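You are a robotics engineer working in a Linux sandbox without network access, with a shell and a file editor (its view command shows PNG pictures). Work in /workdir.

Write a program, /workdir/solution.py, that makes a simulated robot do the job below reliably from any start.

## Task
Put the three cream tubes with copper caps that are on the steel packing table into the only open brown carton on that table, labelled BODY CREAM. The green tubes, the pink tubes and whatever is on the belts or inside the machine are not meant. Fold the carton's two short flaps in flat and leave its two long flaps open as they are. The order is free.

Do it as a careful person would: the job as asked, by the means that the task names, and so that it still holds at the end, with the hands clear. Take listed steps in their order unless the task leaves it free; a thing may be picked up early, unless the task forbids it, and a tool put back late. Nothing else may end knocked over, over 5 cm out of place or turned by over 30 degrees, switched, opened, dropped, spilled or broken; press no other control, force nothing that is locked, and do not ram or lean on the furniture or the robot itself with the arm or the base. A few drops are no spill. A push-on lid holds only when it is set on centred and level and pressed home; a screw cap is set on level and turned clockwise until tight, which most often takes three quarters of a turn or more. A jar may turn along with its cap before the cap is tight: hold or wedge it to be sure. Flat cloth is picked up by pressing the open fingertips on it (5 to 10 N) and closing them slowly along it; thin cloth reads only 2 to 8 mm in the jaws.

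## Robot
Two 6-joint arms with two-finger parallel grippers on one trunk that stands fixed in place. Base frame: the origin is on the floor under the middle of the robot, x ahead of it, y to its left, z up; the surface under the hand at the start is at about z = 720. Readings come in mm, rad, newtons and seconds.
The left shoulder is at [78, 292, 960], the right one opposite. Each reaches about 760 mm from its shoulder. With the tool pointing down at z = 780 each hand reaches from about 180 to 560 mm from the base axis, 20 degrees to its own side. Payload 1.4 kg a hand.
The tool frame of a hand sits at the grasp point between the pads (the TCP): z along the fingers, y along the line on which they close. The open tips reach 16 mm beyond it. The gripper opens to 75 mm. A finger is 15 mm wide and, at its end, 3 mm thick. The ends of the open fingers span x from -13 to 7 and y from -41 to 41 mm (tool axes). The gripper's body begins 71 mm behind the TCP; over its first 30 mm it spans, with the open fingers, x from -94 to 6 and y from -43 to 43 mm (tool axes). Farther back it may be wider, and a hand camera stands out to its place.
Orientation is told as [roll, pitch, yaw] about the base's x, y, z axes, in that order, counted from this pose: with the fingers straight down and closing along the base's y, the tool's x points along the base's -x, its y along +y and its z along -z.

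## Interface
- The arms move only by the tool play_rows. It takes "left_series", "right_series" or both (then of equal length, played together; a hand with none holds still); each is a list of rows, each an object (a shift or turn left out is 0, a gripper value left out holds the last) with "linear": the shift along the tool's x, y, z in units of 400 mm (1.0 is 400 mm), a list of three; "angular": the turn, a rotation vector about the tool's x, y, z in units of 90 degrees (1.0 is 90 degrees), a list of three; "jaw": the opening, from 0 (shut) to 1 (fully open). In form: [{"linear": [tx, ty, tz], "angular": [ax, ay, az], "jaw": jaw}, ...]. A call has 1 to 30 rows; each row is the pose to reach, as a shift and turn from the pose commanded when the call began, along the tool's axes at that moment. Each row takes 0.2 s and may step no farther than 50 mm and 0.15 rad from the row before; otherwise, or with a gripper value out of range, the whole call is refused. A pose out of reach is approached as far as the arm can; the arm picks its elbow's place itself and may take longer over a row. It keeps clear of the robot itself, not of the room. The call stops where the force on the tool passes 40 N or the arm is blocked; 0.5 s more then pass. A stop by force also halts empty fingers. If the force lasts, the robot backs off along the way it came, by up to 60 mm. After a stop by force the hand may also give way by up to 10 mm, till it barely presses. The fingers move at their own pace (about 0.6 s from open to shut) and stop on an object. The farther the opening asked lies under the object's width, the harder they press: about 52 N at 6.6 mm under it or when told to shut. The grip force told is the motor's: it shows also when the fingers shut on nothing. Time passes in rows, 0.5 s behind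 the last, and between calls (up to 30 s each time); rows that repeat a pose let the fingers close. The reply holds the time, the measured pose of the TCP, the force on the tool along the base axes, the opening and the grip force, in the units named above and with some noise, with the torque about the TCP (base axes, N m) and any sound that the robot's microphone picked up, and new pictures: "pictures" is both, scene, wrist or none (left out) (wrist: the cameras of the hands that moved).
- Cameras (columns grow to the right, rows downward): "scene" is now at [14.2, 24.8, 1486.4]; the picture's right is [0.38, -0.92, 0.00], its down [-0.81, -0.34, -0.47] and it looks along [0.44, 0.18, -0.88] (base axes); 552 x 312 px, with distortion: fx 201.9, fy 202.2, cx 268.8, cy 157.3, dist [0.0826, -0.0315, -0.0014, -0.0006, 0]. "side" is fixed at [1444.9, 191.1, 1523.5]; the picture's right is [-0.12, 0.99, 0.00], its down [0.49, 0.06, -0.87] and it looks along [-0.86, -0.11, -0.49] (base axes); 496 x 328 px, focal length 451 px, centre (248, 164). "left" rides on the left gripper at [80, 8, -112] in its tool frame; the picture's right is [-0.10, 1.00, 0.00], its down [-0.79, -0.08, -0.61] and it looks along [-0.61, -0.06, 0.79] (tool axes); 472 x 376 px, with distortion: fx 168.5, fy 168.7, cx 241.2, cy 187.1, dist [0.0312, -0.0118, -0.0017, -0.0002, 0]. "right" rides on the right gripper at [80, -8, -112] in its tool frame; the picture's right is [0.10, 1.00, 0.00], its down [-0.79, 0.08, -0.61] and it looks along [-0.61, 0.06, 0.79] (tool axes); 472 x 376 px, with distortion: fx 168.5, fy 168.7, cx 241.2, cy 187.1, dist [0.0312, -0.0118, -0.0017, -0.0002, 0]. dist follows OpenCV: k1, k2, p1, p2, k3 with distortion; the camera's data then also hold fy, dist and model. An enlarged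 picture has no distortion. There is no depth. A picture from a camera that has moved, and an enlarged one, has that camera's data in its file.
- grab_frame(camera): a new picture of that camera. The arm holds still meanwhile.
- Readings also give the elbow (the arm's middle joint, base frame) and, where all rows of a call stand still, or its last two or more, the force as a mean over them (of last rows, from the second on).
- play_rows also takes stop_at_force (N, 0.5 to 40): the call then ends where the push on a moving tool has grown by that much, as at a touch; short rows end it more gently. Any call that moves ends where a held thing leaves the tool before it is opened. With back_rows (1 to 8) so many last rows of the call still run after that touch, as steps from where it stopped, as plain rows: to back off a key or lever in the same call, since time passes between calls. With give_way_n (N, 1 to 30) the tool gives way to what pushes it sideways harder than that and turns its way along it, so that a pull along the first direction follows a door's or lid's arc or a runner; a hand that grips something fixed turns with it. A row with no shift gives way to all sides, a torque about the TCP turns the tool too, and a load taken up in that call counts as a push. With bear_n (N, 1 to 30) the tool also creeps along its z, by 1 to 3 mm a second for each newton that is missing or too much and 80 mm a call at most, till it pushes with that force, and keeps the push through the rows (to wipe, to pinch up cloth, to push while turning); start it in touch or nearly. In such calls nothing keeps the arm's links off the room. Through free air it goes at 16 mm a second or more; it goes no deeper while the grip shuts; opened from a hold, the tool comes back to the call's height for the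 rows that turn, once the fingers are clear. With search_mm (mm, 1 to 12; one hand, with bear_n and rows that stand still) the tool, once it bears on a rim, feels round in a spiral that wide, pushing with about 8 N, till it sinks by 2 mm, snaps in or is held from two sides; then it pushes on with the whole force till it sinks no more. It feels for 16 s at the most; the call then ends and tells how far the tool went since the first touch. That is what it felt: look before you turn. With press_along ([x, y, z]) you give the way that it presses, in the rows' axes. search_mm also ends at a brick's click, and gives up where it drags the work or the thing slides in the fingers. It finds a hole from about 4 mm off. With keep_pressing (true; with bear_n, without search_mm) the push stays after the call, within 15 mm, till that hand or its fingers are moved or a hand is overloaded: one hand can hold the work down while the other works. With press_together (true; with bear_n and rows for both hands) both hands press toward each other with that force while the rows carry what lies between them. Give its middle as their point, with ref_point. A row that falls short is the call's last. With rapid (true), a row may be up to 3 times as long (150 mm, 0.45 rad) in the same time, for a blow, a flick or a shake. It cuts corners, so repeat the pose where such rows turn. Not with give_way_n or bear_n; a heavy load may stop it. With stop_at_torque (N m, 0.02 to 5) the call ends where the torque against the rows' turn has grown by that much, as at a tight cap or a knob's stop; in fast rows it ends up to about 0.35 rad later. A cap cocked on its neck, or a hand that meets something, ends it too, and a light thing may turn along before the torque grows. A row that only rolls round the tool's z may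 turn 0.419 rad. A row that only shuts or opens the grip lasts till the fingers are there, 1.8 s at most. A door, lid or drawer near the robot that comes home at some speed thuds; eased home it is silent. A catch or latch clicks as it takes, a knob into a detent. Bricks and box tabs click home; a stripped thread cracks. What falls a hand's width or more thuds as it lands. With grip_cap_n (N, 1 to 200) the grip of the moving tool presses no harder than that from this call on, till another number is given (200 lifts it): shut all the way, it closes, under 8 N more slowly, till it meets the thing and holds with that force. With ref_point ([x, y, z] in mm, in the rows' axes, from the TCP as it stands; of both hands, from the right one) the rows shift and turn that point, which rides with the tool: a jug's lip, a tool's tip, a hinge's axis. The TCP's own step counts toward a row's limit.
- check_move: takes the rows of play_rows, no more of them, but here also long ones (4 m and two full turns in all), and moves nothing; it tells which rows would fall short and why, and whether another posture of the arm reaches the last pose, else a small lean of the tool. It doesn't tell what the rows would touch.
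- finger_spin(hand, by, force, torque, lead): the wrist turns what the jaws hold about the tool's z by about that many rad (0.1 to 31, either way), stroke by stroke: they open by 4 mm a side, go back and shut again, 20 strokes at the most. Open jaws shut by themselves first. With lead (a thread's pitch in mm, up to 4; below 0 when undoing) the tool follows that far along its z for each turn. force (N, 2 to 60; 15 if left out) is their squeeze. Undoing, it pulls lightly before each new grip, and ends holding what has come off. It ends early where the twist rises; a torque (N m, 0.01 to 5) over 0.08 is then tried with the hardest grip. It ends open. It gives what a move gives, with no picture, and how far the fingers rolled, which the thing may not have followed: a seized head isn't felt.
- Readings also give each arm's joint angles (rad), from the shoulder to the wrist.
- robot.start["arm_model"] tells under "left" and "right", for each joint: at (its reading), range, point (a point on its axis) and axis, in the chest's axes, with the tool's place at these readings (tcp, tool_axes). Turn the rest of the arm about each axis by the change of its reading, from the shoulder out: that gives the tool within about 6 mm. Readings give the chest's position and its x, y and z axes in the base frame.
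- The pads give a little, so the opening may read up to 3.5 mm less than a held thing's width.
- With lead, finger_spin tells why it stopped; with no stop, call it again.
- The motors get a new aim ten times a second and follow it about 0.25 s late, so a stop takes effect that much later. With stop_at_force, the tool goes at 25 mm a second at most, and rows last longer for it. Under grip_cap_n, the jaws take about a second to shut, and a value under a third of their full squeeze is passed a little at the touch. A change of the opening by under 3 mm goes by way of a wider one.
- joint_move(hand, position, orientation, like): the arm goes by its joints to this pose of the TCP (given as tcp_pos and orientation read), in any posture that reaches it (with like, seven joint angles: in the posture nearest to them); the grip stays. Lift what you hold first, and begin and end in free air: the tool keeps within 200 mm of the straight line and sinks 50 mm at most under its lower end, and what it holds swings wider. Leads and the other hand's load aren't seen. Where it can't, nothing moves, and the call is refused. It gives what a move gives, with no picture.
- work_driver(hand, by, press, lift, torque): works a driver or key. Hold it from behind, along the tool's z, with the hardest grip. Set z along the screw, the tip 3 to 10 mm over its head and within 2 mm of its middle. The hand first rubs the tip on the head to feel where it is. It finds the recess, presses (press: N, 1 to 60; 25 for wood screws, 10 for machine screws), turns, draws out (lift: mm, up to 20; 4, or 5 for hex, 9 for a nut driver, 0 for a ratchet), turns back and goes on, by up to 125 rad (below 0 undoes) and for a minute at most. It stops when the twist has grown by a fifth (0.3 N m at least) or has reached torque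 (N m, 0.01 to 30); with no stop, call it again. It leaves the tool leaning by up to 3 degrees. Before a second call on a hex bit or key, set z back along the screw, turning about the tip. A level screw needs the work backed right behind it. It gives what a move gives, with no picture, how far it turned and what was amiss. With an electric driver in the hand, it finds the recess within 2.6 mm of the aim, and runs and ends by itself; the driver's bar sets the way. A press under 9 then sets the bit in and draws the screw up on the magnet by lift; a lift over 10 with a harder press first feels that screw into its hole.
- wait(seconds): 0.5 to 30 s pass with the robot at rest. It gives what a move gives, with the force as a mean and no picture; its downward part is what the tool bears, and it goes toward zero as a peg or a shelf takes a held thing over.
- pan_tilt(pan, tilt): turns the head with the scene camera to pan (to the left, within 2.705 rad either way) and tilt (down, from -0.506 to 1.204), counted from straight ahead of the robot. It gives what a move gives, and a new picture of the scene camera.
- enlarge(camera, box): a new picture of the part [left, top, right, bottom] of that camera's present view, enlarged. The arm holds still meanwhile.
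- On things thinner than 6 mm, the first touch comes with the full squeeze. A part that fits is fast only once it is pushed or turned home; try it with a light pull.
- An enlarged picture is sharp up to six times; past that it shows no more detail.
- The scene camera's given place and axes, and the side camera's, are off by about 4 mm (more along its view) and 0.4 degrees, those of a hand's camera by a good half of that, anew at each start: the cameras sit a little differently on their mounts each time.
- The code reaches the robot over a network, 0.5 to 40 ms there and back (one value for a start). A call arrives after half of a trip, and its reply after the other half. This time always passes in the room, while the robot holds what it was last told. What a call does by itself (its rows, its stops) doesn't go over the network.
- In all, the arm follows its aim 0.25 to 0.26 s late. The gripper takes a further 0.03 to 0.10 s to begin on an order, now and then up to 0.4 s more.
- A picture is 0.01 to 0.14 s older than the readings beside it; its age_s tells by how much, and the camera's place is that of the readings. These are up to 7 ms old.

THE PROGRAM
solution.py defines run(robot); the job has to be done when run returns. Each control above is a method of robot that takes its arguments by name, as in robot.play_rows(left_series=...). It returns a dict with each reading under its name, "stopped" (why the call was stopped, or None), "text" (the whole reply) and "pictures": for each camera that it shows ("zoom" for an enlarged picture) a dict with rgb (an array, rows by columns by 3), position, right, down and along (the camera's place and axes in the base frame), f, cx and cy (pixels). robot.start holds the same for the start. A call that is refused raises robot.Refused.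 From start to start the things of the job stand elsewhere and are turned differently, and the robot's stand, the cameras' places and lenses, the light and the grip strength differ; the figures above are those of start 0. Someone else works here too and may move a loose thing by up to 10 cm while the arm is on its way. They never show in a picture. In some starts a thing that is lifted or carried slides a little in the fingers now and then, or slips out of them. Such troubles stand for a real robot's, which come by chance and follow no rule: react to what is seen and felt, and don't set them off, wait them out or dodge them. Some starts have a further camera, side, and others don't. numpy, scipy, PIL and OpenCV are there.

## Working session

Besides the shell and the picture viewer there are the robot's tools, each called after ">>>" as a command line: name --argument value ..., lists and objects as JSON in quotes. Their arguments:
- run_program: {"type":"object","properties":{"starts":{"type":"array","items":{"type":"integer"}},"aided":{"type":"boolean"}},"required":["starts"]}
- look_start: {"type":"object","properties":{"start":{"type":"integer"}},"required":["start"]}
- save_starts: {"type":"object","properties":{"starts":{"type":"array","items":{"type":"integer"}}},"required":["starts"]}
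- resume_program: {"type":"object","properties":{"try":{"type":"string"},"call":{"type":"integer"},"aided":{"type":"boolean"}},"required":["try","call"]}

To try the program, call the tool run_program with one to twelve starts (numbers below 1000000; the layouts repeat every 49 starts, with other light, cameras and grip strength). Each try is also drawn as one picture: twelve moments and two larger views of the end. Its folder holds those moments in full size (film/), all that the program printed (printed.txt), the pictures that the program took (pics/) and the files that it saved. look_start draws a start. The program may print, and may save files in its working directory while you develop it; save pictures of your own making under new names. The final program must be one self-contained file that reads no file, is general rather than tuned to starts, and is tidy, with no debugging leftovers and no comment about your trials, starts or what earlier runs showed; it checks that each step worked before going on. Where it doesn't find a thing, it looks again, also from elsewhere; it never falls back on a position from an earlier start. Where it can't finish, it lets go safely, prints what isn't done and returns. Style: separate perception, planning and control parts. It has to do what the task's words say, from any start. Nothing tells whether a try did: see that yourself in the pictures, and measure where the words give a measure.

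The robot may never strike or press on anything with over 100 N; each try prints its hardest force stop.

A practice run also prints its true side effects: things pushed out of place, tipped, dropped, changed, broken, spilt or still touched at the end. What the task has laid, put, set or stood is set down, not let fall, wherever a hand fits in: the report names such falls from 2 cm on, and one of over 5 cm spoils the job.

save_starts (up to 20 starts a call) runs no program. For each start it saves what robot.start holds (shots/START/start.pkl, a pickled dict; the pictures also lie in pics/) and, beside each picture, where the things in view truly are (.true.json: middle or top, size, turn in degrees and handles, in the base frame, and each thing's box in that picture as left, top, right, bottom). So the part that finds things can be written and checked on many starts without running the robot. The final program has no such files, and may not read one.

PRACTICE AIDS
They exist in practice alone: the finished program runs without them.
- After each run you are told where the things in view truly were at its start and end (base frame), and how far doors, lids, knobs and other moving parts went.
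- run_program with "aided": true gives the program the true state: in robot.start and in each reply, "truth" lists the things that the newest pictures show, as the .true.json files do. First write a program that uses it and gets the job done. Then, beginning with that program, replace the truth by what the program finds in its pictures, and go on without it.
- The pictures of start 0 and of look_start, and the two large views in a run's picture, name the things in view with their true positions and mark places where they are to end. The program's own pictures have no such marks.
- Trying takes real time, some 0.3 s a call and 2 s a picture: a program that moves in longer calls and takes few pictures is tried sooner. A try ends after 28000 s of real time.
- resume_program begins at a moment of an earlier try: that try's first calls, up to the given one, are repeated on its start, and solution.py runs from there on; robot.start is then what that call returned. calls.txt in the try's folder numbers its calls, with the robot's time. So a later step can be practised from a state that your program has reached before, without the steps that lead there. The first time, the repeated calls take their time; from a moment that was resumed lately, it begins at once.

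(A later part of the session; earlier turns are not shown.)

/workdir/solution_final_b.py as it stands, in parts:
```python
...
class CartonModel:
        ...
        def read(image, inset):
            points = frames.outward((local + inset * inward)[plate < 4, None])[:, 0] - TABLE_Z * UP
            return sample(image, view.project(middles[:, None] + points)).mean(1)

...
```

>>> run_program --starts '[361,362,363,364,365,366,367,368,369,370,371,372]'

```text
start 361: the program ran to its end; ended at 296 s after 159 calls; force stops 0; side effects: none; picture: runs/037_start361/film.png
truly, at the start (base frame, mm): body cream tube middle [430.0, 304.0, 730.0], turned 0.0 degrees; cardboard carton middle [475.0, 9.0, 777.0], turned -95.0 degrees; body cream tube middle [370.0, -257.0, 730.0], turned 0.0 degrees; body cream tube middle [510.0, -256.0, 730.0], turned 0.0 degrees; left carton flap middle [486.0, 121.0, 859.0], turned to -35.0 degrees (shut 90.0, open 0.0); right carton flap middle [464.0, -103.0, 859.0], turned to -35.0 degrees (shut 90.0, open 0.0); front carton flap middle [387.0, 17.0, 862.0], turned to -35.0 degrees (shut 90.0, open 0.0); tube cap middle [338.0, 627.0, 740.0], turned 178.0 degrees; back carton flap middle [563.0, 1.0, 862.0], turned to -35.0 degrees (shut 90.0, open 0.0); tube cap middle [370.0, -336.0, 740.0], turned 0.0 degrees; foot balm tube middle [340.0, 706.0, 730.0], turned 178.0 degrees; tube cap middle [430.0, 225.0, 740.0], turned 0.0 degrees; foot balm tube middle [410.0, 704.0, 730.0], turned -6.0 degrees; tube cap middle [538.0, 629.0, 755.0], turned 90.0 degrees; tube cap middle [510.0, -335.0, 740.0], turned 0.0 degrees
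truly, at the end (base frame, mm): body cream tube middle [509.0, 11.0, 736.0], turned -3.0 degrees; cardboard carton middle [478.0, 8.0, 777.0], turned -94.0 degrees; body cream tube middle [459.0, 14.0, 736.0], turned 2.0 degrees; body cream tube middle [487.0, 25.0, 755.0], turned -5.0 degrees; left carton flap middle [482.0, 67.0, 832.0], turned to 89.1 degrees (shut 90.0, open 0.0); right carton flap middle [473.0, -52.0, 832.0], turned to 89.8 degrees (shut 90.0, open 0.0); tube cap middle [338.0, 627.0, 740.0], turned 178.0 degrees; lot card middle [335.0, -660.0, 721.0], turned -90.0 degrees; foot balm tube middle [340.0, 706.0, 730.0], turned 178.0 degrees; rubber stamp middle [470.0, -630.0, 759.0], turned -85.0 degrees; foot balm tube middle [410.0, 704.0, 730.0], turned -6.0 degrees; tube cap middle [538.0, 629.0, 755.0], turned 90.0 degrees; ink pad middle [460.0, -745.0, 728.0], turned -90.0 degrees; tube cap middle [418.0, 783.0, 740.0], turned -6.0 degrees
truly, parts that move: left carton flap turns from 90 (shut) to 0 (open) degrees: -35 at the start, -35 to 89.3 on the way, 89.1 at the end; right carton flap turns from 90 (shut) to 0 (open) degrees: -35 at the start, -77.7 to 89.8 on the way, 89.8 at the end; front carton flap turns from 90 (shut) to 0 (open) degrees: -35 at the start, -35.2 to -35 on the way, -35 at the end; back carton flap turns from 90 (shut) to 0 (open) degrees: -35 at the start, -35 to -34.9 on the way, -34.9 at the end; belt speed switch turns from -40 (shut) to 40 (open) degrees: -40 at the start, -40 to -40 on the way, -40 at the end
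Done: three tubes packed, both short flaps folded in.

start 362: the program ran to its end; ended at 307 s after 166 calls; force stops 0; side effects: none; picture: runs/037_start362/film.png
truly, at the start (base frame, mm): body cream tube middle [480.0, 404.0, 730.0], turned 0.0 degrees; cardboard carton middle [492.0, 144.0, 777.0], turned -16.0 degrees; body cream tube middle [420.0, -156.0, 730.0], turned 0.0 degrees; body cream tube middle [560.0, -156.0, 730.0], turned 0.0 degrees; left carton flap middle [384.0, 175.0, 859.0], turned to -35.0 degrees (shut 90.0, open 0.0); right carton flap middle [600.0, 113.0, 859.0], turned to -35.0 degrees (shut 90.0, open 0.0); tube cap middle [420.0, -236.0, 740.0], turned 0.0 degrees; tube cap middle [560.0, -235.0, 740.0], turned 0.0 degrees; rubber stamp middle [520.0, -530.0, 759.0], turned -85.0 degrees; lot card middle [385.0, -560.0, 721.0], turned -90.0 degrees; carton belt button middle [680.0, -445.0, 791.0], slid to -0.0 (shut 0.0, open 4.0); front carton flap middle [468.0, 59.0, 862.0], turned to -35.0 degrees (shut 90.0, open 0.0); tube cap middle [387.0, 727.0, 740.0], turned 178.0 degrees; ink pad middle [510.0, -645.0, 728.0], turned -90.0 degrees; tube belt button middle [680.0, -565.0, 791.0], slid to -0.0 (shut 0.0, open 4.0); belt speed switch middle [761.0, -475.0, 800.0], turned to -40.0 degrees (shut -40.0, open 40.0)
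truly, at the end (base frame, mm): body cream tube middle [493.0, 117.0, 736.0], turned -106.0 degrees; cardboard carton middle [491.0, 144.0, 777.0], turned -16.0 degrees; body cream tube middle [490.0, 142.0, 757.0], turned 71.0 degrees; body cream tube middle [496.0, 182.0, 736.0], turned 72.0 degrees; left carton flap middle [433.0, 161.0, 832.0], turned to 88.9 degrees (shut 90.0, open 0.0); right carton flap middle [549.0, 128.0, 831.0], turned to 90.8 degrees (shut 90.0, open 0.0); lot card middle [385.0, -560.0, 721.0], turned -90.0 degrees; tube cap middle [387.0, 727.0, 740.0], turned 178.0 degrees; rubber stamp middle [520.0, -530.0, 759.0], turned -85.0 degrees; ink pad middle [510.0, -645.0, 728.0], turned -90.0 degrees; foot balm tube middle [390.0, 806.0, 730.0], turned 178.0 degrees
truly, parts that move: left carton flap turns from 90 (shut) to 0 (open) degrees: -35 at the start, -74 to 89.1 on the way, 88.9 at the end; right carton flap turns from 90 (shut) to 0 (open) degrees: -35 at the start, -35 to 90.8 on the way, 90.8 at the end; carton belt button slides from 0 (shut) to 4 (open) mm: -0 at the start, -0 to -0 on the way, -0 at the end; front carton flap turns from 90 (shut) to 0 (open) degrees: -35 at the start, -35 to -34.9 on the way, -34.9 at the end; tube belt button slides from 0 (shut) to 4 (open) mm: -0 at the start, -0 to -0 on the way, -0 at the end; belt speed switch turns from -40 (shut) to 40 (open) degrees: -40 at the start, -40 to -40 on the way, -40 at the end; tray belt button slides from 0 (shut) to 4 (open) mm: -0 at the start, -0 to -0 on the way, -0 at the end; back carton flap turns from 90 (shut) to 0 (open) degrees: -35 at the start, -35 to -34.9 on the way, -34.9 at the end
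Done: three tubes packed, both short flaps folded in.

start 363: the program ran to its end; ended at 254 s after 140 calls; force stops 0; side effects: none; picture: runs/037_start363/film.png
truly, at the start (base frame, mm): body cream tube middle [380.0, 354.0, 730.0], turned 0.0 degrees; cardboard carton middle [440.0, 23.0, 777.0], turned -2.0 degrees; body cream tube middle [320.0, -206.0, 730.0], turned 0.0 degrees; body cream tube middle [460.0, -206.0, 730.0], turned 0.0 degrees; left carton flap middle [327.0, 27.0, 859.0], turned to -35.0 degrees (shut 90.0, open 0.0); right carton flap middle [553.0, 19.0, 859.0], turned to -35.0 degrees (shut 90.0, open 0.0); front carton flap middle [437.0, -66.0, 862.0], turned to -35.0 degrees (shut 90.0, open 0.0); back carton flap middle [443.0, 112.0, 862.0], turned to -35.0 degrees (shut 90.0, open 0.0); tube cap middle [320.0, -286.0, 740.0], turned 0.0 degrees; tube cap middle [288.0, 677.0, 740.0], turned 178.0 degrees; tube cap middle [380.0, 275.0, 740.0], turned 0.0 degrees; tube cap middle [460.0, -285.0, 740.0], turned 0.0 degrees; foot balm tube middle [290.0, 756.0, 730.0], turned 178.0 degrees; tube cap middle [488.0, 679.0, 755.0], turned 90.0 degrees; foot balm tube middle [360.0, 754.0, 730.0], turned -6.0 degrees
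truly, at the end (base frame, mm): body cream tube middle [440.0, 29.0, 760.0], turned 99.0 degrees; cardboard carton middle [440.0, 23.0, 777.0], turned -2.0 degrees; body cream tube middle [450.0, 4.0, 736.0], turned -102.0 degrees; body cream tube middle [450.0, 52.0, 736.0], turned -94.0 degrees; left carton flap middle [380.0, 25.0, 833.0], turned to 88.0 degrees (shut 90.0, open 0.0); right carton flap middle [500.0, 21.0, 832.0], turned to 89.2 degrees (shut 90.0, open 0.0); lot card middle [285.0, -610.0, 721.0], turned -90.0 degrees; tube cap middle [288.0, 677.0, 740.0], turned 178.0 degrees; rubber stamp middle [420.0, -580.0, 759.0], turned -85.0 degrees; foot balm tube middle [290.0, 756.0, 730.0], turned 178.0 degrees; ink pad middle [410.0, -695.0, 728.0], turned -90.0 degrees; foot balm tube middle [360.0, 754.0, 730.0], turned -6.0 degrees; tube cap middle [488.0, 679.0, 755.0], turned 90.0 degrees; carton belt button middle [580.0, -495.0, 791.0], slid to -0.0 (shut 0.0, open 4.0); tray belt button middle [580.0, -555.0, 791.0], slid to -0.0 (shut 0.0, open 4.0); tube belt button middle [580.0, -615.0, 791.0], slid to -0.0 (shut 0.0, open 4.0)
truly, parts that move: left carton flap turns from 90 (shut) to 0 (open) degrees: -35 at the start, -35 to 88.2 on the way, 88 at the end; right carton flap turns from 90 (shut) to 0 (open) degrees: -35 at the start, -35 to 89.2 on the way, 89.2 at the end; front carton flap turns from 90 (shut) to 0 (open) degrees: -35 at the start, -35 to -34.9 on the way, -34.9 at the end; back carton flap turns from 90 (shut) to 0 (open) degrees: -35 at the start, -35 to -34.9 on the way, -34.9 at the end; carton belt button slides from 0 (shut) to 4 (open) mm: -0 at the start, -0 to -0 on the way, -0 at the end; tray belt button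 slides from 0 (shut) to 4 (open) mm: -0 at the start, -0 to -0 on the way, -0 at the end; belt speed switch turns from -40 (shut) to 40 (open) degrees: -40 at the start, -40 to -40 on the way, -40 at the end; front folder spindle knob turns from 0 (shut) to 180 (open) degrees: 0 at the start, 0 to 0 on the way, 0 at the end
Done: three tubes packed, both short flaps folded in.

start 364: the program ran to its end; ended at 296 s after 163 calls; force stops 0; side effects: none; picture: runs/037_start364/film.png
truly, at the start (base frame, mm): body cream tube middle [430.0, 354.0, 730.0], turned 0.0 degrees; cardboard carton middle [450.0, 108.0, 777.0], turned 136.0 degrees; body cream tube middle [370.0, -206.0, 730.0], turned 0.0 degrees; body cream tube middle [510.0, -206.0, 730.0], turned 0.0 degrees; left carton flap middle [531.0, 30.0, 859.0], turned to -35.0 degrees (shut 90.0, open 0.0); right carton flap middle [369.0, 186.0, 859.0], turned to -35.0 degrees (shut 90.0, open 0.0); tube cap middle [370.0, -286.0, 740.0], turned 0.0 degrees; tube cap middle [510.0, -285.0, 740.0], turned 0.0 degrees; carton belt button middle [630.0, -495.0, 791.0], slid to -0.0 (shut 0.0, open 4.0); rubber stamp middle [470.0, -580.0, 759.0], turned -85.0 degrees; back carton flap middle [389.0, 44.0, 862.0], turned to -35.0 degrees (shut 90.0, open 0.0); tube cap middle [337.0, 677.0, 740.0], turned 178.0 degrees; lot card middle [335.0, -610.0, 721.0], turned -90.0 degrees; tray belt button middle [630.0, -555.0, 791.0], slid to -0.0 (shut 0.0, open 4.0); foot balm tube middle [340.0, 756.0, 730.0], turned 178.0 degrees; tube belt button middle [630.0, -615.0, 791.0], slid to -0.0 (shut 0.0, open 4.0)
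truly, at the end (base frame, mm): body cream tube middle [437.0, 83.0, 736.0], turned -134.0 degrees; cardboard carton middle [450.0, 108.0, 777.0], turned 136.0 degrees; body cream tube middle [478.0, 128.0, 736.0], turned -132.0 degrees; body cream tube middle [470.0, 129.0, 759.0], turned 55.0 degrees; left carton flap middle [493.0, 66.0, 832.0], turned to 89.1 degrees (shut 90.0, open 0.0); right carton flap middle [407.0, 150.0, 832.0], turned to 89.0 degrees (shut 90.0, open 0.0); lot card middle [335.0, -610.0, 721.0], turned -90.0 degrees; tube cap middle [337.0, 677.0, 740.0], turned 178.0 degrees; foot balm tube middle [340.0, 756.0, 730.0], turned 178.0 degrees; rubber stamp middle [470.0, -580.0, 759.0], turned -85.0 degrees; ink pad middle [460.0, -695.0, 728.0], turned -90.0 degrees; foot balm tube middle [409.0, 754.0, 730.0], turned -6.0 degrees
truly, parts that move: left carton flap turns from 90 (shut) to 0 (open) degrees: -35 at the start, -35 to 89.2 on the way, 89.1 at the end; right carton flap turns from 90 (shut) to 0 (open) degrees: -35 at the start, -78.1 to 89 on the way, 89 at the end; carton belt button slides from 0 (shut) to 4 (open) mm: -0 at the start, -0 to -0 on the way, -0 at the end; back carton flap turns from 90 (shut) to 0 (open) degrees: -35 at the start, -35 to -34.9 on the way, -34.9 at the end; tray belt button slides from 0 (shut) to 4 (open) mm: -0 at the start, -0 to -0 on the way, -0 at the end; tube belt button slides from 0 (shut) to 4 (open) mm: -0 at the start, -0 to -0 on the way, -0 at the end; front carton flap turns from 90 (shut) to 0 (open) degrees: -35 at the start, -35 to -34.9 on the way, -34.9 at the end; belt speed switch turns from -40 (shut) to 40 (open) degrees: -40 at the start, -40 to -40 on the way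, -40 at the end
Done: three tubes packed, both short flaps folded in.

start 365: the program ran to its end; ended at 312 s after 159 calls; force stops 0; side effects: none; picture: runs/037_start365/film.png
truly, at the start (base frame, mm): body cream tube middle [480.0, 354.0, 730.0], turned 0.0 degrees; cardboard carton middle [518.0, 14.0, 777.0], turned -101.0 degrees; body cream tube middle [420.0, -207.0, 730.0], turned 0.0 degrees; body cream tube middle [560.0, -206.0, 730.0], turned 0.0 degrees; left carton flap middle [540.0, 124.0, 859.0], turned to -35.0 degrees (shut 90.0, open 0.0); right carton flap middle [496.0, -97.0, 859.0], turned to -35.0 degrees (shut 90.0, open 0.0); front carton flap middle [431.0, 31.0, 862.0], turned to -35.0 degrees (shut 90.0, open 0.0); tube cap middle [388.0, 677.0, 740.0], turned 178.0 degrees; tube cap middle [420.0, -286.0, 740.0], turned 0.0 degrees; back carton flap middle [605.0, -4.0, 862.0], turned to -35.0 degrees (shut 90.0, open 0.0); tube cap middle [480.0, 275.0, 740.0], turned 0.0 degrees; foot balm tube middle [390.0, 756.0, 730.0], turned 178.0 degrees
truly, at the end (base frame, mm): body cream tube middle [554.0, 4.0, 736.0], turned 171.0 degrees; cardboard carton middle [519.0, 12.0, 777.0], turned -102.0 degrees; body cream tube middle [502.0, 21.0, 736.0], turned -6.0 degrees; body cream tube middle [552.0, 6.0, 758.0], turned -4.0 degrees; left carton flap middle [531.0, 71.0, 831.0], turned to 90.6 degrees (shut 90.0, open 0.0); right carton flap middle [507.0, -46.0, 832.0], turned to 89.1 degrees (shut 90.0, open 0.0); lot card middle [385.0, -610.0, 721.0], turned -90.0 degrees; tube cap middle [388.0, 677.0, 740.0], turned 178.0 degrees; foot balm tube middle [390.0, 756.0, 730.0], turned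 178.0 degrees; rubber stamp middle [520.0, -580.0, 759.0], turned -85.0 degrees; ink pad middle [510.0, -695.0, 728.0], turned -90.0 degrees
truly, parts that move: left carton flap turns from 90 (shut) to 0 (open) degrees: -35 at the start, -35 to 90.8 on the way, 90.6 at the end; right carton flap turns from 90 (shut) to 0 (open) degrees: -35 at the start, -78.9 to 89.1 on the way, 89.1 at the end; front carton flap turns from 90 (shut) to 0 (open) degrees: -35 at the start, -35 to -34.9 on the way, -34.9 at the end; back carton flap turns from 90 (shut) to 0 (open) degrees: -35 at the start, -35 to -34.8 on the way, -34.8 at the end; carton belt button slides from 0 (shut) to 4 (open) mm: -0 at the start, -0 to -0 on the way, -0 at the end; tray belt button slides from 0 (shut) to 4 (open) mm: -0 at the start, -0 to -0 on the way, -0 at the end; belt speed switch turns from -40 (shut) to 40 (open) degrees: -40 at the start, -40 to -40 on the way, -40 at the end; tube belt button slides from 0 (shut) to 4 (open) mm: -0 at the start, -0 to -0 on the way, -0 at the end
Done: three tubes packed, both short flaps folded in.

start 366: the program ran to its end; ended at 330 s after 165 calls; force stops 0; side effects: none; picture: runs/037_start366/film.png
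truly, at the start (base frame, mm): body cream tube middle [480.0, 404.0, 730.0], turned 0.0 degrees; cardboard carton middle [453.0, 95.0, 777.0], turned 3.0 degrees; body cream tube middle [420.0, -157.0, 730.0], turned 0.0 degrees; body cream tube middle [560.0, -156.0, 730.0], turned 0.0 degrees; left carton flap middle [341.0, 88.0, 859.0], turned to -35.0 degrees (shut 90.0, open 0.0); right carton flap middle [566.0, 102.0, 859.0], turned to -35.0 degrees (shut 90.0, open 0.0); front carton flap middle [458.0, 6.0, 862.0], turned to -35.0 degrees (shut 90.0, open 0.0); back carton flap middle [448.0, 183.0, 862.0], turned to -35.0 degrees (shut 90.0, open 0.0); tube cap middle [420.0, -236.0, 740.0], turned 0.0 degrees; tube cap middle [480.0, 325.0, 740.0], turned 0.0 degrees; tube cap middle [388.0, 727.0, 740.0], turned 178.0 degrees; tube cap middle [560.0, -235.0, 740.0], turned 0.0 degrees
truly, at the end (base frame, mm): body cream tube middle [468.0, 50.0, 736.0], turned -83.0 degrees; cardboard carton middle [453.0, 95.0, 777.0], turned 3.0 degrees; body cream tube middle [461.0, 140.0, 736.0], turned -90.0 degrees; body cream tube middle [463.0, 96.0, 742.0], turned -79.0 degrees; left carton flap middle [393.0, 91.0, 832.0], turned to 88.7 degrees (shut 90.0, open 0.0); right carton flap middle [513.0, 98.0, 831.0], turned to 90.6 degrees (shut 90.0, open 0.0); lot card middle [385.0, -560.0, 721.0], turned -90.0 degrees; tube cap middle [388.0, 727.0, 740.0], turned 178.0 degrees; rubber stamp middle [520.0, -530.0, 759.0], turned -85.0 degrees; back carton flap middle [448.0, 183.0, 862.0], turned to -34.9 degrees (shut 90.0, open 0.0); ink pad middle [510.0, -645.0, 728.0], turned -90.0 degrees; foot balm tube middle [390.0, 806.0, 730.0], turned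 178.0 degrees
truly, parts that move: left carton flap turns from 90 (shut) to 0 (open) degrees: -35 at the start, -79.7 to 88.9 on the way, 88.7 at the end; right carton flap turns from 90 (shut) to 0 (open) degrees: -35 at the start, -35 to 90.6 on the way, 90.6 at the end; front carton flap turns from 90 (shut) to 0 (open) degrees: -35 at the start, -35 to -34.9 on the way, -34.9 at the end; back carton flap turns from 90 (shut) to 0 (open) degrees: -35 at the start, -35 to -34.9 on the way, -34.9 at the end; carton belt button slides from 0 (shut) to 4 (open) mm: -0 at the start, -0 to -0 on the way, -0 at the end; tray belt button slides from 0 (shut) to 4 (open) mm: -0 at the start, -0 to -0 on the way, -0 at the end; belt speed switch turns from -40 (shut) to 40 (open) degrees: -40 at the start, -40 to -40 on the way, -40 at the end; tube belt button slides from 0 (shut) to 4 (open) mm: -0 at the start, -0 to -0 on the way, -0 at the end
Looking again: the carton may have been moved
Done: three tubes packed, both short flaps folded in.

start 367: the program ran to its end; ended at 317 s after 160 calls; force stops 0; side effects: none; picture: runs/037_start367/film.png
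truly, at the start (base frame, mm): body cream tube middle [580.0, 304.0, 730.0], turned 0.0 degrees; cardboard carton middle [560.0, 2.0, 777.0], turned 44.0 degrees; body cream tube middle [520.0, -257.0, 730.0], turned 0.0 degrees; body cream tube middle [660.0, -256.0, 730.0], turned 0.0 degrees; left carton flap middle [479.0, -77.0, 859.0], turned to -35.0 degrees (shut 90.0, open 0.0); right carton flap middle [641.0, 81.0, 859.0], turned to -35.0 degrees (shut 90.0, open 0.0); back carton flap middle [498.0, 65.0, 862.0], turned to -35.0 degrees (shut 90.0, open 0.0); front carton flap middle [622.0, -62.0, 862.0], turned to -35.0 degrees (shut 90.0, open 0.0); tube cap middle [488.0, 627.0, 740.0], turned 178.0 degrees; tube cap middle [520.0, -336.0, 740.0], turned 0.0 degrees; foot balm tube middle [490.0, 706.0, 730.0], turned 178.0 degrees
truly, at the end (base frame, mm): body cream tube middle [595.0, -17.0, 736.0], turned -45.0 degrees; cardboard carton middle [560.0, 2.0, 777.0], turned 44.0 degrees; body cream tube middle [554.0, 15.0, 736.0], turned -40.0 degrees; body cream tube middle [576.0, 8.0, 756.0], turned -41.0 degrees; left carton flap middle [517.0, -40.0, 832.0], turned to 89.0 degrees (shut 90.0, open 0.0); right carton flap middle [603.0, 44.0, 832.0], turned to 88.7 degrees (shut 90.0, open 0.0); tube cap middle [488.0, 627.0, 740.0], turned 178.0 degrees; lot card middle [485.0, -660.0, 721.0], turned -90.0 degrees; foot balm tube middle [490.0, 706.0, 730.0], turned 178.0 degrees
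truly, parts that move: left carton flap turns from 90 (shut) to 0 (open) degrees: -35 at the start, -76 to 89 on the way, 89 at the end; right carton flap turns from 90 (shut) to 0 (open) degrees: -35 at the start, -35 to 89 on the way, 88.7 at the end; back carton flap turns from 90 (shut) to 0 (open) degrees: -35 at the start, -35 to -34.9 on the way, -34.9 at the end; front carton flap turns from 90 (shut) to 0 (open) degrees: -35 at the start, -35 to -34.9 on the way, -34.9 at the end; carton belt button slides from 0 (shut) to 4 (open) mm: -0 at the start, -0 to -0 on the way, -0 at the end; tray belt button slides from 0 (shut) to 4 (open) mm: -0 at the start, -0 to -0 on the way, -0 at the end; belt speed switch turns from -40 (shut) to 40 (open) degrees: -40 at the start, -40 to -40 on the way, -40 at the end; tube belt button slides from 0 (shut) to 4 (open) mm: -0 at the start, -0 to -0 on the way, -0 at the end
Done: three tubes packed, both short flaps folded in.

start 368: the program ran to its end; ended at 310 s after 158 calls; force stops 0; side effects: none; picture: runs/037_start368/film.png
truly, at the start (base frame, mm): body cream tube middle [430.0, 354.0, 730.0], turned 0.0 degrees; cardboard carton middle [366.0, 50.0, 777.0], turned -107.0 degrees; body cream tube middle [370.0, -207.0, 730.0], turned 0.0 degrees; body cream tube middle [510.0, -206.0, 730.0], turned 0.0 degrees; left carton flap middle [399.0, 158.0, 859.0], turned to -35.0 degrees (shut 90.0, open 0.0); right carton flap middle [333.0, -58.0, 859.0], turned to -35.0 degrees (shut 90.0, open 0.0); front carton flap middle [281.0, 76.0, 862.0], turned to -35.0 degrees (shut 90.0, open 0.0); back carton flap middle [451.0, 24.0, 862.0], turned to -35.0 degrees (shut 90.0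, open 0.0); tube cap middle [370.0, -286.0, 740.0], turned 0.0 degrees; tube cap middle [430.0, 275.0, 740.0], turned 0.0 degrees; tube cap middle [510.0, -285.0, 740.0], turned 0.0 degrees
truly, at the end (base frame, mm): body cream tube middle [393.0, 37.0, 736.0], turned 168.0 degrees; cardboard carton middle [367.0, 49.0, 777.0], turned -107.0 degrees; body cream tube middle [339.0, 65.0, 736.0], turned -17.0 degrees; body cream tube middle [409.0, 37.0, 758.0], turned -13.0 degrees; left carton flap middle [384.0, 107.0, 831.0], turned to 90.4 degrees (shut 90.0, open 0.0); right carton flap middle [350.0, -9.0, 832.0], turned to 88.5 degrees (shut 90.0, open 0.0); lot card middle [335.0, -610.0, 721.0], turned -90.0 degrees; tube cap middle [338.0, 677.0, 740.0], turned 178.0 degrees; rubber stamp middle [470.0, -580.0, 759.0], turned -85.0 degrees; foot balm tube middle [340.0, 756.0, 730.0], turned 178.0 degrees; ink pad middle [460.0, -695.0, 728.0], turned -90.0 degrees; foot balm tube middle [410.0, 754.0, 730.0], turned -6.0 degrees
truly, parts that move: left carton flap turns from 90 (shut) to 0 (open) degrees: -35 at the start, -35 to 90.6 on the way, 90.4 at the end; right carton flap turns from 90 (shut) to 0 (open) degrees: -35 at the start, -76.7 to 88.5 on the way, 88.5 at the end; front carton flap turns from 90 (shut) to 0 (open) degrees: -35 at the start, -35 to -34.9 on the way, -34.9 at the end; back carton flap turns from 90 (shut) to 0 (open) degrees: -35 at the start, -35 to -34.9 on the way, -34.9 at the end; carton belt button slides from 0 (shut) to 4 (open) mm: -0 at the start, -0 to -0 on the way, -0 at the end; tray belt button slides from 0 (shut) to 4 (open) mm: -0 at the start, -0 to -0 on the way, -0 at the end; belt speed switch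 turns from -40 (shut) to 40 (open) degrees: -40 at the start, -40 to -40 on the way, -40 at the end; tube belt button slides from 0 (shut) to 4 (open) mm: -0 at the start, -0 to -0 on the way, -0 at the end
Done: three tubes packed, both short flaps folded in.

start 369: the program ran to its end; ended at 296 s after 156 calls; force stops 0; side effects: none; picture: runs/037_start369/film.png
truly, at the start (base frame, mm): body cream tube middle [480.0, 304.0, 730.0], turned 0.0 degrees; cardboard carton middle [435.0, 91.0, 777.0], turned -102.0 degrees; body cream tube middle [420.0, -257.0, 730.0], turned 0.0 degrees; body cream tube middle [560.0, -256.0, 730.0], turned 0.0 degrees; left carton flap middle [459.0, 201.0, 859.0], turned to -35.0 degrees (shut 90.0, open 0.0); right carton flap middle [411.0, -19.0, 859.0], turned to -35.0 degrees (shut 90.0, open 0.0); front carton flap middle [348.0, 110.0, 862.0], turned to -35.0 degrees (shut 90.0, open 0.0); back carton flap middle [522.0, 72.0, 862.0], turned to -35.0 degrees (shut 90.0, open 0.0); tube cap middle [388.0, 627.0, 740.0], turned 178.0 degrees; foot balm tube middle [390.0, 706.0, 730.0], turned 178.0 degrees; tube cap middle [420.0, -336.0, 740.0], turned 0.0 degrees; foot balm tube middle [460.0, 704.0, 730.0], turned -6.0 degrees; tube cap middle [480.0, 225.0, 740.0], turned 0.0 degrees
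truly, at the end (base frame, mm): body cream tube middle [472.0, 81.0, 736.0], turned 161.0 degrees; cardboard carton middle [437.0, 93.0, 777.0], turned -103.0 degrees; body cream tube middle [469.0, 86.0, 758.0], turned -7.0 degrees; body cream tube middle [422.0, 104.0, 736.0], turned -10.0 degrees; left carton flap middle [450.0, 151.0, 832.0], turned to 89.5 degrees (shut 90.0, open 0.0); right carton flap middle [423.0, 34.0, 833.0], turned to 88.1 degrees (shut 90.0, open 0.0); tube cap middle [388.0, 627.0, 740.0], turned 178.0 degrees; lot card middle [385.0, -660.0, 721.0], turned -90.0 degrees; foot balm tube middle [390.0, 706.0, 730.0], turned 178.0 degrees; rubber stamp middle [520.0, -630.0, 759.0], turned -85.0 degrees; foot balm tube middle [460.0, 704.0, 730.0], turned -6.0 degrees
truly, parts that move: left carton flap turns from 90 (shut) to 0 (open) degrees: -35 at the start, -35 to 89.7 on the way, 89.5 at the end; right carton flap turns from 90 (shut) to 0 (open) degrees: -35 at the start, -78.7 to 88.1 on the way, 88.1 at the end; front carton flap turns from 90 (shut) to 0 (open) degrees: -35 at the start, -35 to -34.5 on the way, -34.5 at the end; back carton flap turns from 90 (shut) to 0 (open) degrees: -35 at the start, -35 to -34.9 on the way, -34.9 at the end; carton belt button slides from 0 (shut) to 4 (open) mm: -0 at the start, -0 to -0 on the way, -0 at the end; tray belt button slides from 0 (shut) to 4 (open) mm: -0 at the start, -0 to -0 on the way, -0 at the end; belt speed switch turns from -40 (shut) to 40 (open) degrees: -40 at the start, -40 to -40 on the way, -40 at the end; tube belt button slides from 0 (shut) to 4 (open) mm: -0 at the start, -0 to -0 on the way, -0 at the end
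Done: three tubes packed, both short flaps folded in.

start 370: the program ran to its end; ended at 238 s after 142 calls; force stops 0; side effects: none; picture: runs/037_start370/film.png
truly, at the start (base frame, mm): body cream tube middle [430.0, 354.0, 730.0], turned 0.0 degrees; cardboard carton middle [397.0, 60.0, 777.0], turned -48.0 degrees; body cream tube middle [370.0, -206.0, 730.0], turned 0.0 degrees; body cream tube middle [510.0, -206.0, 730.0], turned 0.0 degrees; left carton flap middle [322.0, 144.0, 859.0], turned to -35.0 degrees (shut 90.0, open 0.0); right carton flap middle [472.0, -24.0, 859.0], turned to -35.0 degrees (shut 90.0, open 0.0); front carton flap middle [331.0, 1.0, 862.0], turned to -35.0 degrees (shut 90.0, open 0.0); back carton flap middle [463.0, 119.0, 862.0], turned to -35.0 degrees (shut 90.0, open 0.0); tube cap middle [430.0, 275.0, 740.0], turned 0.0 degrees; tube cap middle [370.0, -286.0, 740.0], turned 0.0 degrees; tube cap middle [510.0, -285.0, 740.0], turned 0.0 degrees
truly, at the end (base frame, mm): body cream tube middle [399.0, 60.0, 759.0], turned -144.0 degrees; cardboard carton middle [397.0, 60.0, 777.0], turned -48.0 degrees; body cream tube middle [377.0, 55.0, 736.0], turned 44.0 degrees; body cream tube middle [420.0, 89.0, 736.0], turned 41.0 degrees; left carton flap middle [357.0, 105.0, 831.0], turned to 90.7 degrees (shut 90.0, open 0.0); right carton flap middle [437.0, 15.0, 831.0], turned to 90.7 degrees (shut 90.0, open 0.0); lot card middle [335.0, -610.0, 721.0], turned -90.0 degrees; tube cap middle [337.0, 677.0, 740.0], turned 178.0 degrees; rubber stamp middle [470.0, -580.0, 759.0], turned -85.0 degrees; foot balm tube middle [340.0, 756.0, 730.0], turned 178.0 degrees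; ink pad middle [460.0, -695.0, 728.0], turned -90.0 degrees; foot balm tube middle [409.0, 754.0, 730.0], turned -6.0 degrees
truly, parts that move: left carton flap turns from 90 (shut) to 0 (open) degrees: -35 at the start, -44.7 to 90.7 on the way, 90.7 at the end; right carton flap turns from 90 (shut) to 0 (open) degrees: -35 at the start, -35 to 90.9 on the way, 90.7 at the end; front carton flap turns from 90 (shut) to 0 (open) degrees: -35 at the start, -35 to -34.9 on the way, -34.9 at the end; back carton flap turns from 90 (shut) to 0 (open) degrees: -35 at the start, -35 to -34.9 on the way, -34.9 at the end; carton belt button slides from 0 (shut) to 4 (open) mm: -0 at the start, -0 to -0 on the way, -0 at the end; tray belt button slides from 0 (shut) to 4 (open) mm: -0 at the start, -0 to -0 on the way, -0 at the end; belt speed switch turns from -40 (shut) to 40 (open) degrees: -40 at the start, -40 to -40 on the way, -40 at the end; front folder spindle knob turns from 0 (shut) to 180 (open) degrees: 0 at the start, 0 to 0 on the way, 0 at the end
Done: three tubes packed, both short flaps folded in.

start 371: the program ran to its end; ended at 243 s after 130 calls; force stops 0; side effects: none; picture: runs/037_start371/film.png
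truly, at the start (base frame, mm): body cream tube middle [480.0, 404.0, 730.0], turned 0.0 degrees; cardboard carton middle [484.0, 66.0, 777.0], turned -54.0 degrees; body cream tube middle [420.0, -157.0, 730.0], turned 0.0 degrees; body cream tube middle [560.0, -156.0, 730.0], turned 0.0 degrees; left carton flap middle [418.0, 157.0, 859.0], turned to -35.0 degrees (shut 90.0, open 0.0); right carton flap middle [550.0, -25.0, 859.0], turned to -35.0 degrees (shut 90.0, open 0.0); front carton flap middle [412.0, 14.0, 862.0], turned to -35.0 degrees (shut 90.0, open 0.0); tube cap middle [420.0, -236.0, 740.0], turned 0.0 degrees; back carton flap middle [556.0, 118.0, 862.0], turned to -35.0 degrees (shut 90.0, open 0.0); tube cap middle [388.0, 727.0, 740.0], turned 178.0 degrees; tube cap middle [480.0, 325.0, 740.0], turned 0.0 degrees; tube cap middle [560.0, -235.0, 740.0], turned 0.0 degrees; foot balm tube middle [390.0, 806.0, 730.0], turned 178.0 degrees
truly, at the end (base frame, mm): body cream tube middle [478.0, 54.0, 736.0], turned -148.0 degrees; cardboard carton middle [485.0, 67.0, 777.0], turned -55.0 degrees; body cream tube middle [505.0, 81.0, 760.0], turned -160.0 degrees; body cream tube middle [507.0, 94.0, 736.0], turned 35.0 degrees; left carton flap middle [451.0, 116.0, 832.0], turned to 89.1 degrees (shut 90.0, open 0.0); right carton flap middle [519.0, 17.0, 831.0], turned to 90.2 degrees (shut 90.0, open 0.0); lot card middle [385.0, -560.0, 721.0], turned -90.0 degrees; tube cap middle [388.0, 727.0, 740.0], turned 178.0 degrees; rubber stamp middle [520.0, -530.0, 759.0], turned -85.0 degrees; ink pad middle [510.0, -645.0, 728.0], turned -90.0 degrees; foot balm tube middle [390.0, 806.0, 730.0], turned 178.0 degrees
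truly, parts that move: left carton flap turns from 90 (shut) to 0 (open) degrees: -35 at the start, -35 to 89.2 on the way, 89.1 at the end; right carton flap turns from 90 (shut) to 0 (open) degrees: -35 at the start, -35 to 90.2 on the way, 90.2 at the end; front carton flap turns from 90 (shut) to 0 (open) degrees: -35 at the start, -35 to -34.9 on the way, -34.9 at the end; back carton flap turns from 90 (shut) to 0 (open) degrees: -35 at the start, -35 to -34.9 on the way, -34.9 at the end; carton belt button slides from 0 (shut) to 4 (open) mm: -0 at the start, -0 to -0 on the way, -0 at the end; tray belt button slides from 0 (shut) to 4 (open) mm: -0 at the start, -0 to -0 on the way, -0 at the end; belt speed switch turns from -40 (shut) to 40 (open) degrees: -40 at the start, -40 to -40 on the way, -40 at the end; tube belt button slides from 0 (shut) to 4 (open) mm: -0 at the start, -0 to -0 on the way, -0 at the end
Done: three tubes packed, both short flaps folded in.

start 372: the program ran to its end; ended at 329 s after 168 calls; force stops 0; side effects: none; picture: runs/037_start372/film.png
truly, at the start (base frame, mm): body cream tube middle [430.0, 354.0, 730.0], turned 0.0 degrees; cardboard carton middle [485.0, 126.0, 777.0], turned 60.0 degrees; body cream tube middle [370.0, -207.0, 730.0], turned 0.0 degrees; body cream tube middle [510.0, -206.0, 730.0], turned 0.0 degrees; left carton flap middle [429.0, 28.0, 859.0], turned to -35.0 degrees (shut 90.0, open 0.0); right carton flap middle [541.0, 224.0, 859.0], turned to -35.0 degrees (shut 90.0, open 0.0); back carton flap middle [408.0, 170.0, 862.0], turned to -35.0 degrees (shut 90.0, open 0.0); front carton flap middle [562.0, 82.0, 862.0], turned to -35.0 degrees (shut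 90.0, open 0.0); tube cap middle [430.0, 275.0, 740.0], turned 0.0 degrees; tube cap middle [370.0, -286.0, 740.0], turned 0.0 degrees; tube cap middle [510.0, -285.0, 740.0], turned 0.0 degrees
truly, at the end (base frame, mm): body cream tube middle [524.0, 118.0, 736.0], turned -27.0 degrees; cardboard carton middle [486.0, 127.0, 777.0], turned 60.0 degrees; body cream tube middle [492.0, 143.0, 755.0], turned -31.0 degrees; body cream tube middle [478.0, 139.0, 736.0], turned -22.0 degrees; left carton flap middle [456.0, 75.0, 831.0], turned to 90.8 degrees (shut 90.0, open 0.0); right carton flap middle [515.0, 179.0, 832.0], turned to 89.0 degrees (shut 90.0, open 0.0); lot card middle [335.0, -610.0, 721.0], turned -90.0 degrees; tube cap middle [338.0, 677.0, 740.0], turned 178.0 degrees; rubber stamp middle [470.0, -580.0, 759.0], turned -85.0 degrees; foot balm tube middle [340.0, 756.0, 730.0], turned 178.0 degrees; ink pad middle [460.0, -695.0, 728.0], turned -90.0 degrees; foot balm tube middle [410.0, 754.0, 730.0], turned -6.0 degrees; back carton flap middle [409.0, 170.0, 862.0], turned to -34.9 degrees (shut 90.0, open 0.0)
truly, parts that move: left carton flap turns from 90 (shut) to 0 (open) degrees: -35 at the start, -81.9 to 90.8 on the way, 90.8 at the end; right carton flap turns from 90 (shut) to 0 (open) degrees: -35 at the start, -35 to 89.2 on the way, 89 at the end; back carton flap turns from 90 (shut) to 0 (open) degrees: -35 at the start, -35 to -34.9 on the way, -34.9 at the end; front carton flap turns from 90 (shut) to 0 (open) degrees: -35 at the start, -35 to -34.9 on the way, -34.9 at the end; carton belt button slides from 0 (shut) to 4 (open) mm: -0 at the start, -0 to -0 on the way, -0 at the end; tray belt button slides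 from 0 (shut) to 4 (open) mm: -0 at the start, -0 to -0 on the way, -0 at the end; belt speed switch turns from -40 (shut) to 40 (open) degrees: -40 at the start, -40 to -40 on the way, -40 at the end; tube belt button slides from 0 (shut) to 4 (open) mm: -0 at the start, -0 to -0 on the way, -0 at the end
Done: three tubes packed, both short flaps folded in.
```

```bash
cd /workdir && md5sum solution.py solution_final_b.py && wc -l solution.py && python3 -c "import ast;ast.parse(open('solution.py').read());print('ok')" && ls runs | tail -15
```

```text
e256b87ce1e11c07bb436f34fbc384a9  solution.py
e256b87ce1e11c07bb436f34fbc384a9  solution_final_b.py
1652 solution.py
ok
036_start324
036_start350
036_start356
037_start361
037_start362
037_start363
037_start364
037_start365
037_start366
037_start367
037_start368
037_start369
037_start370
037_start371
037_start372
```

View /workdir/runs/037_start372/film.png

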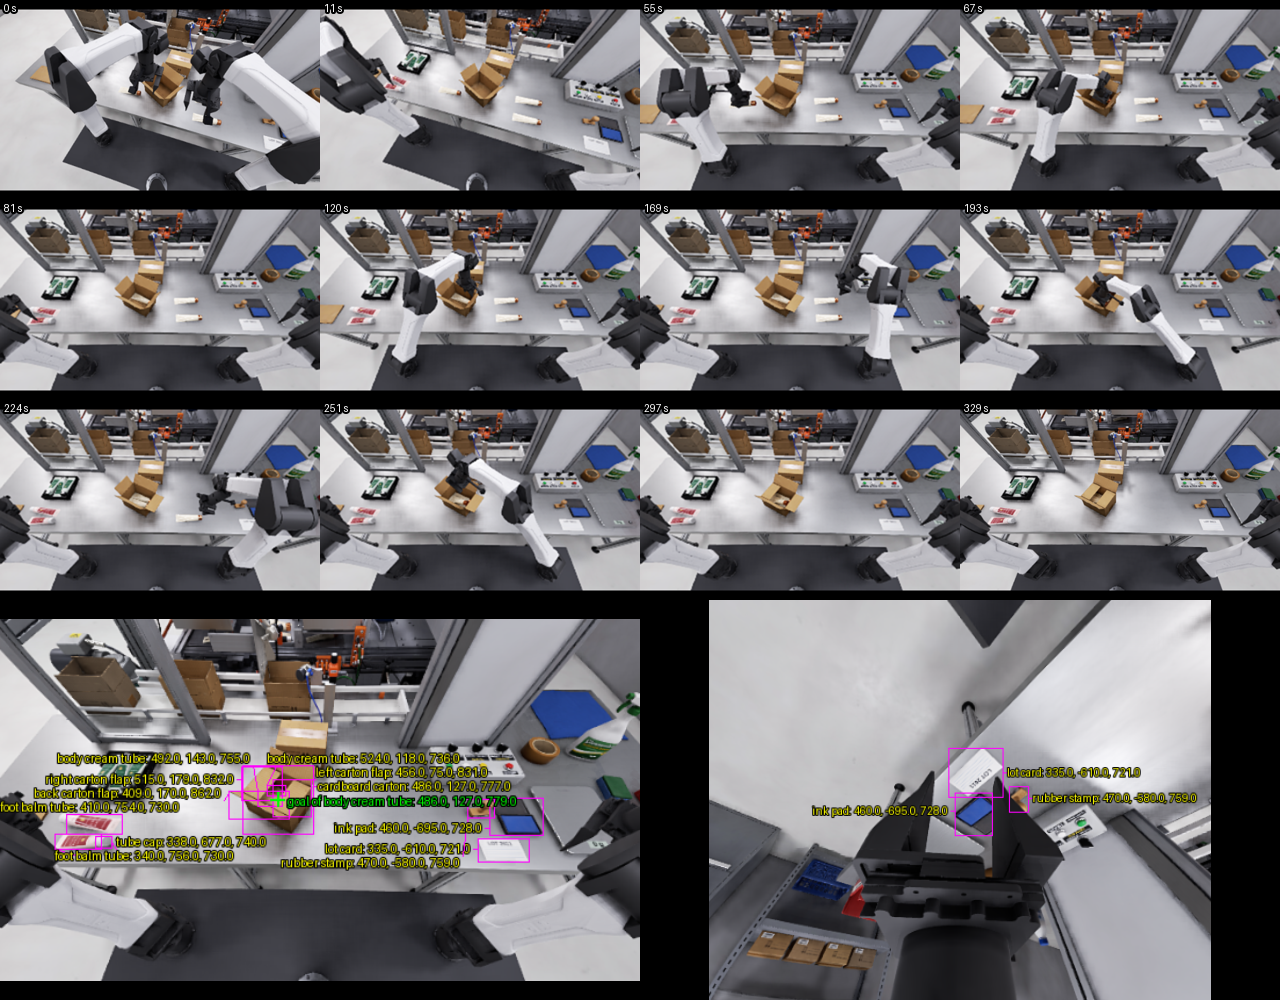

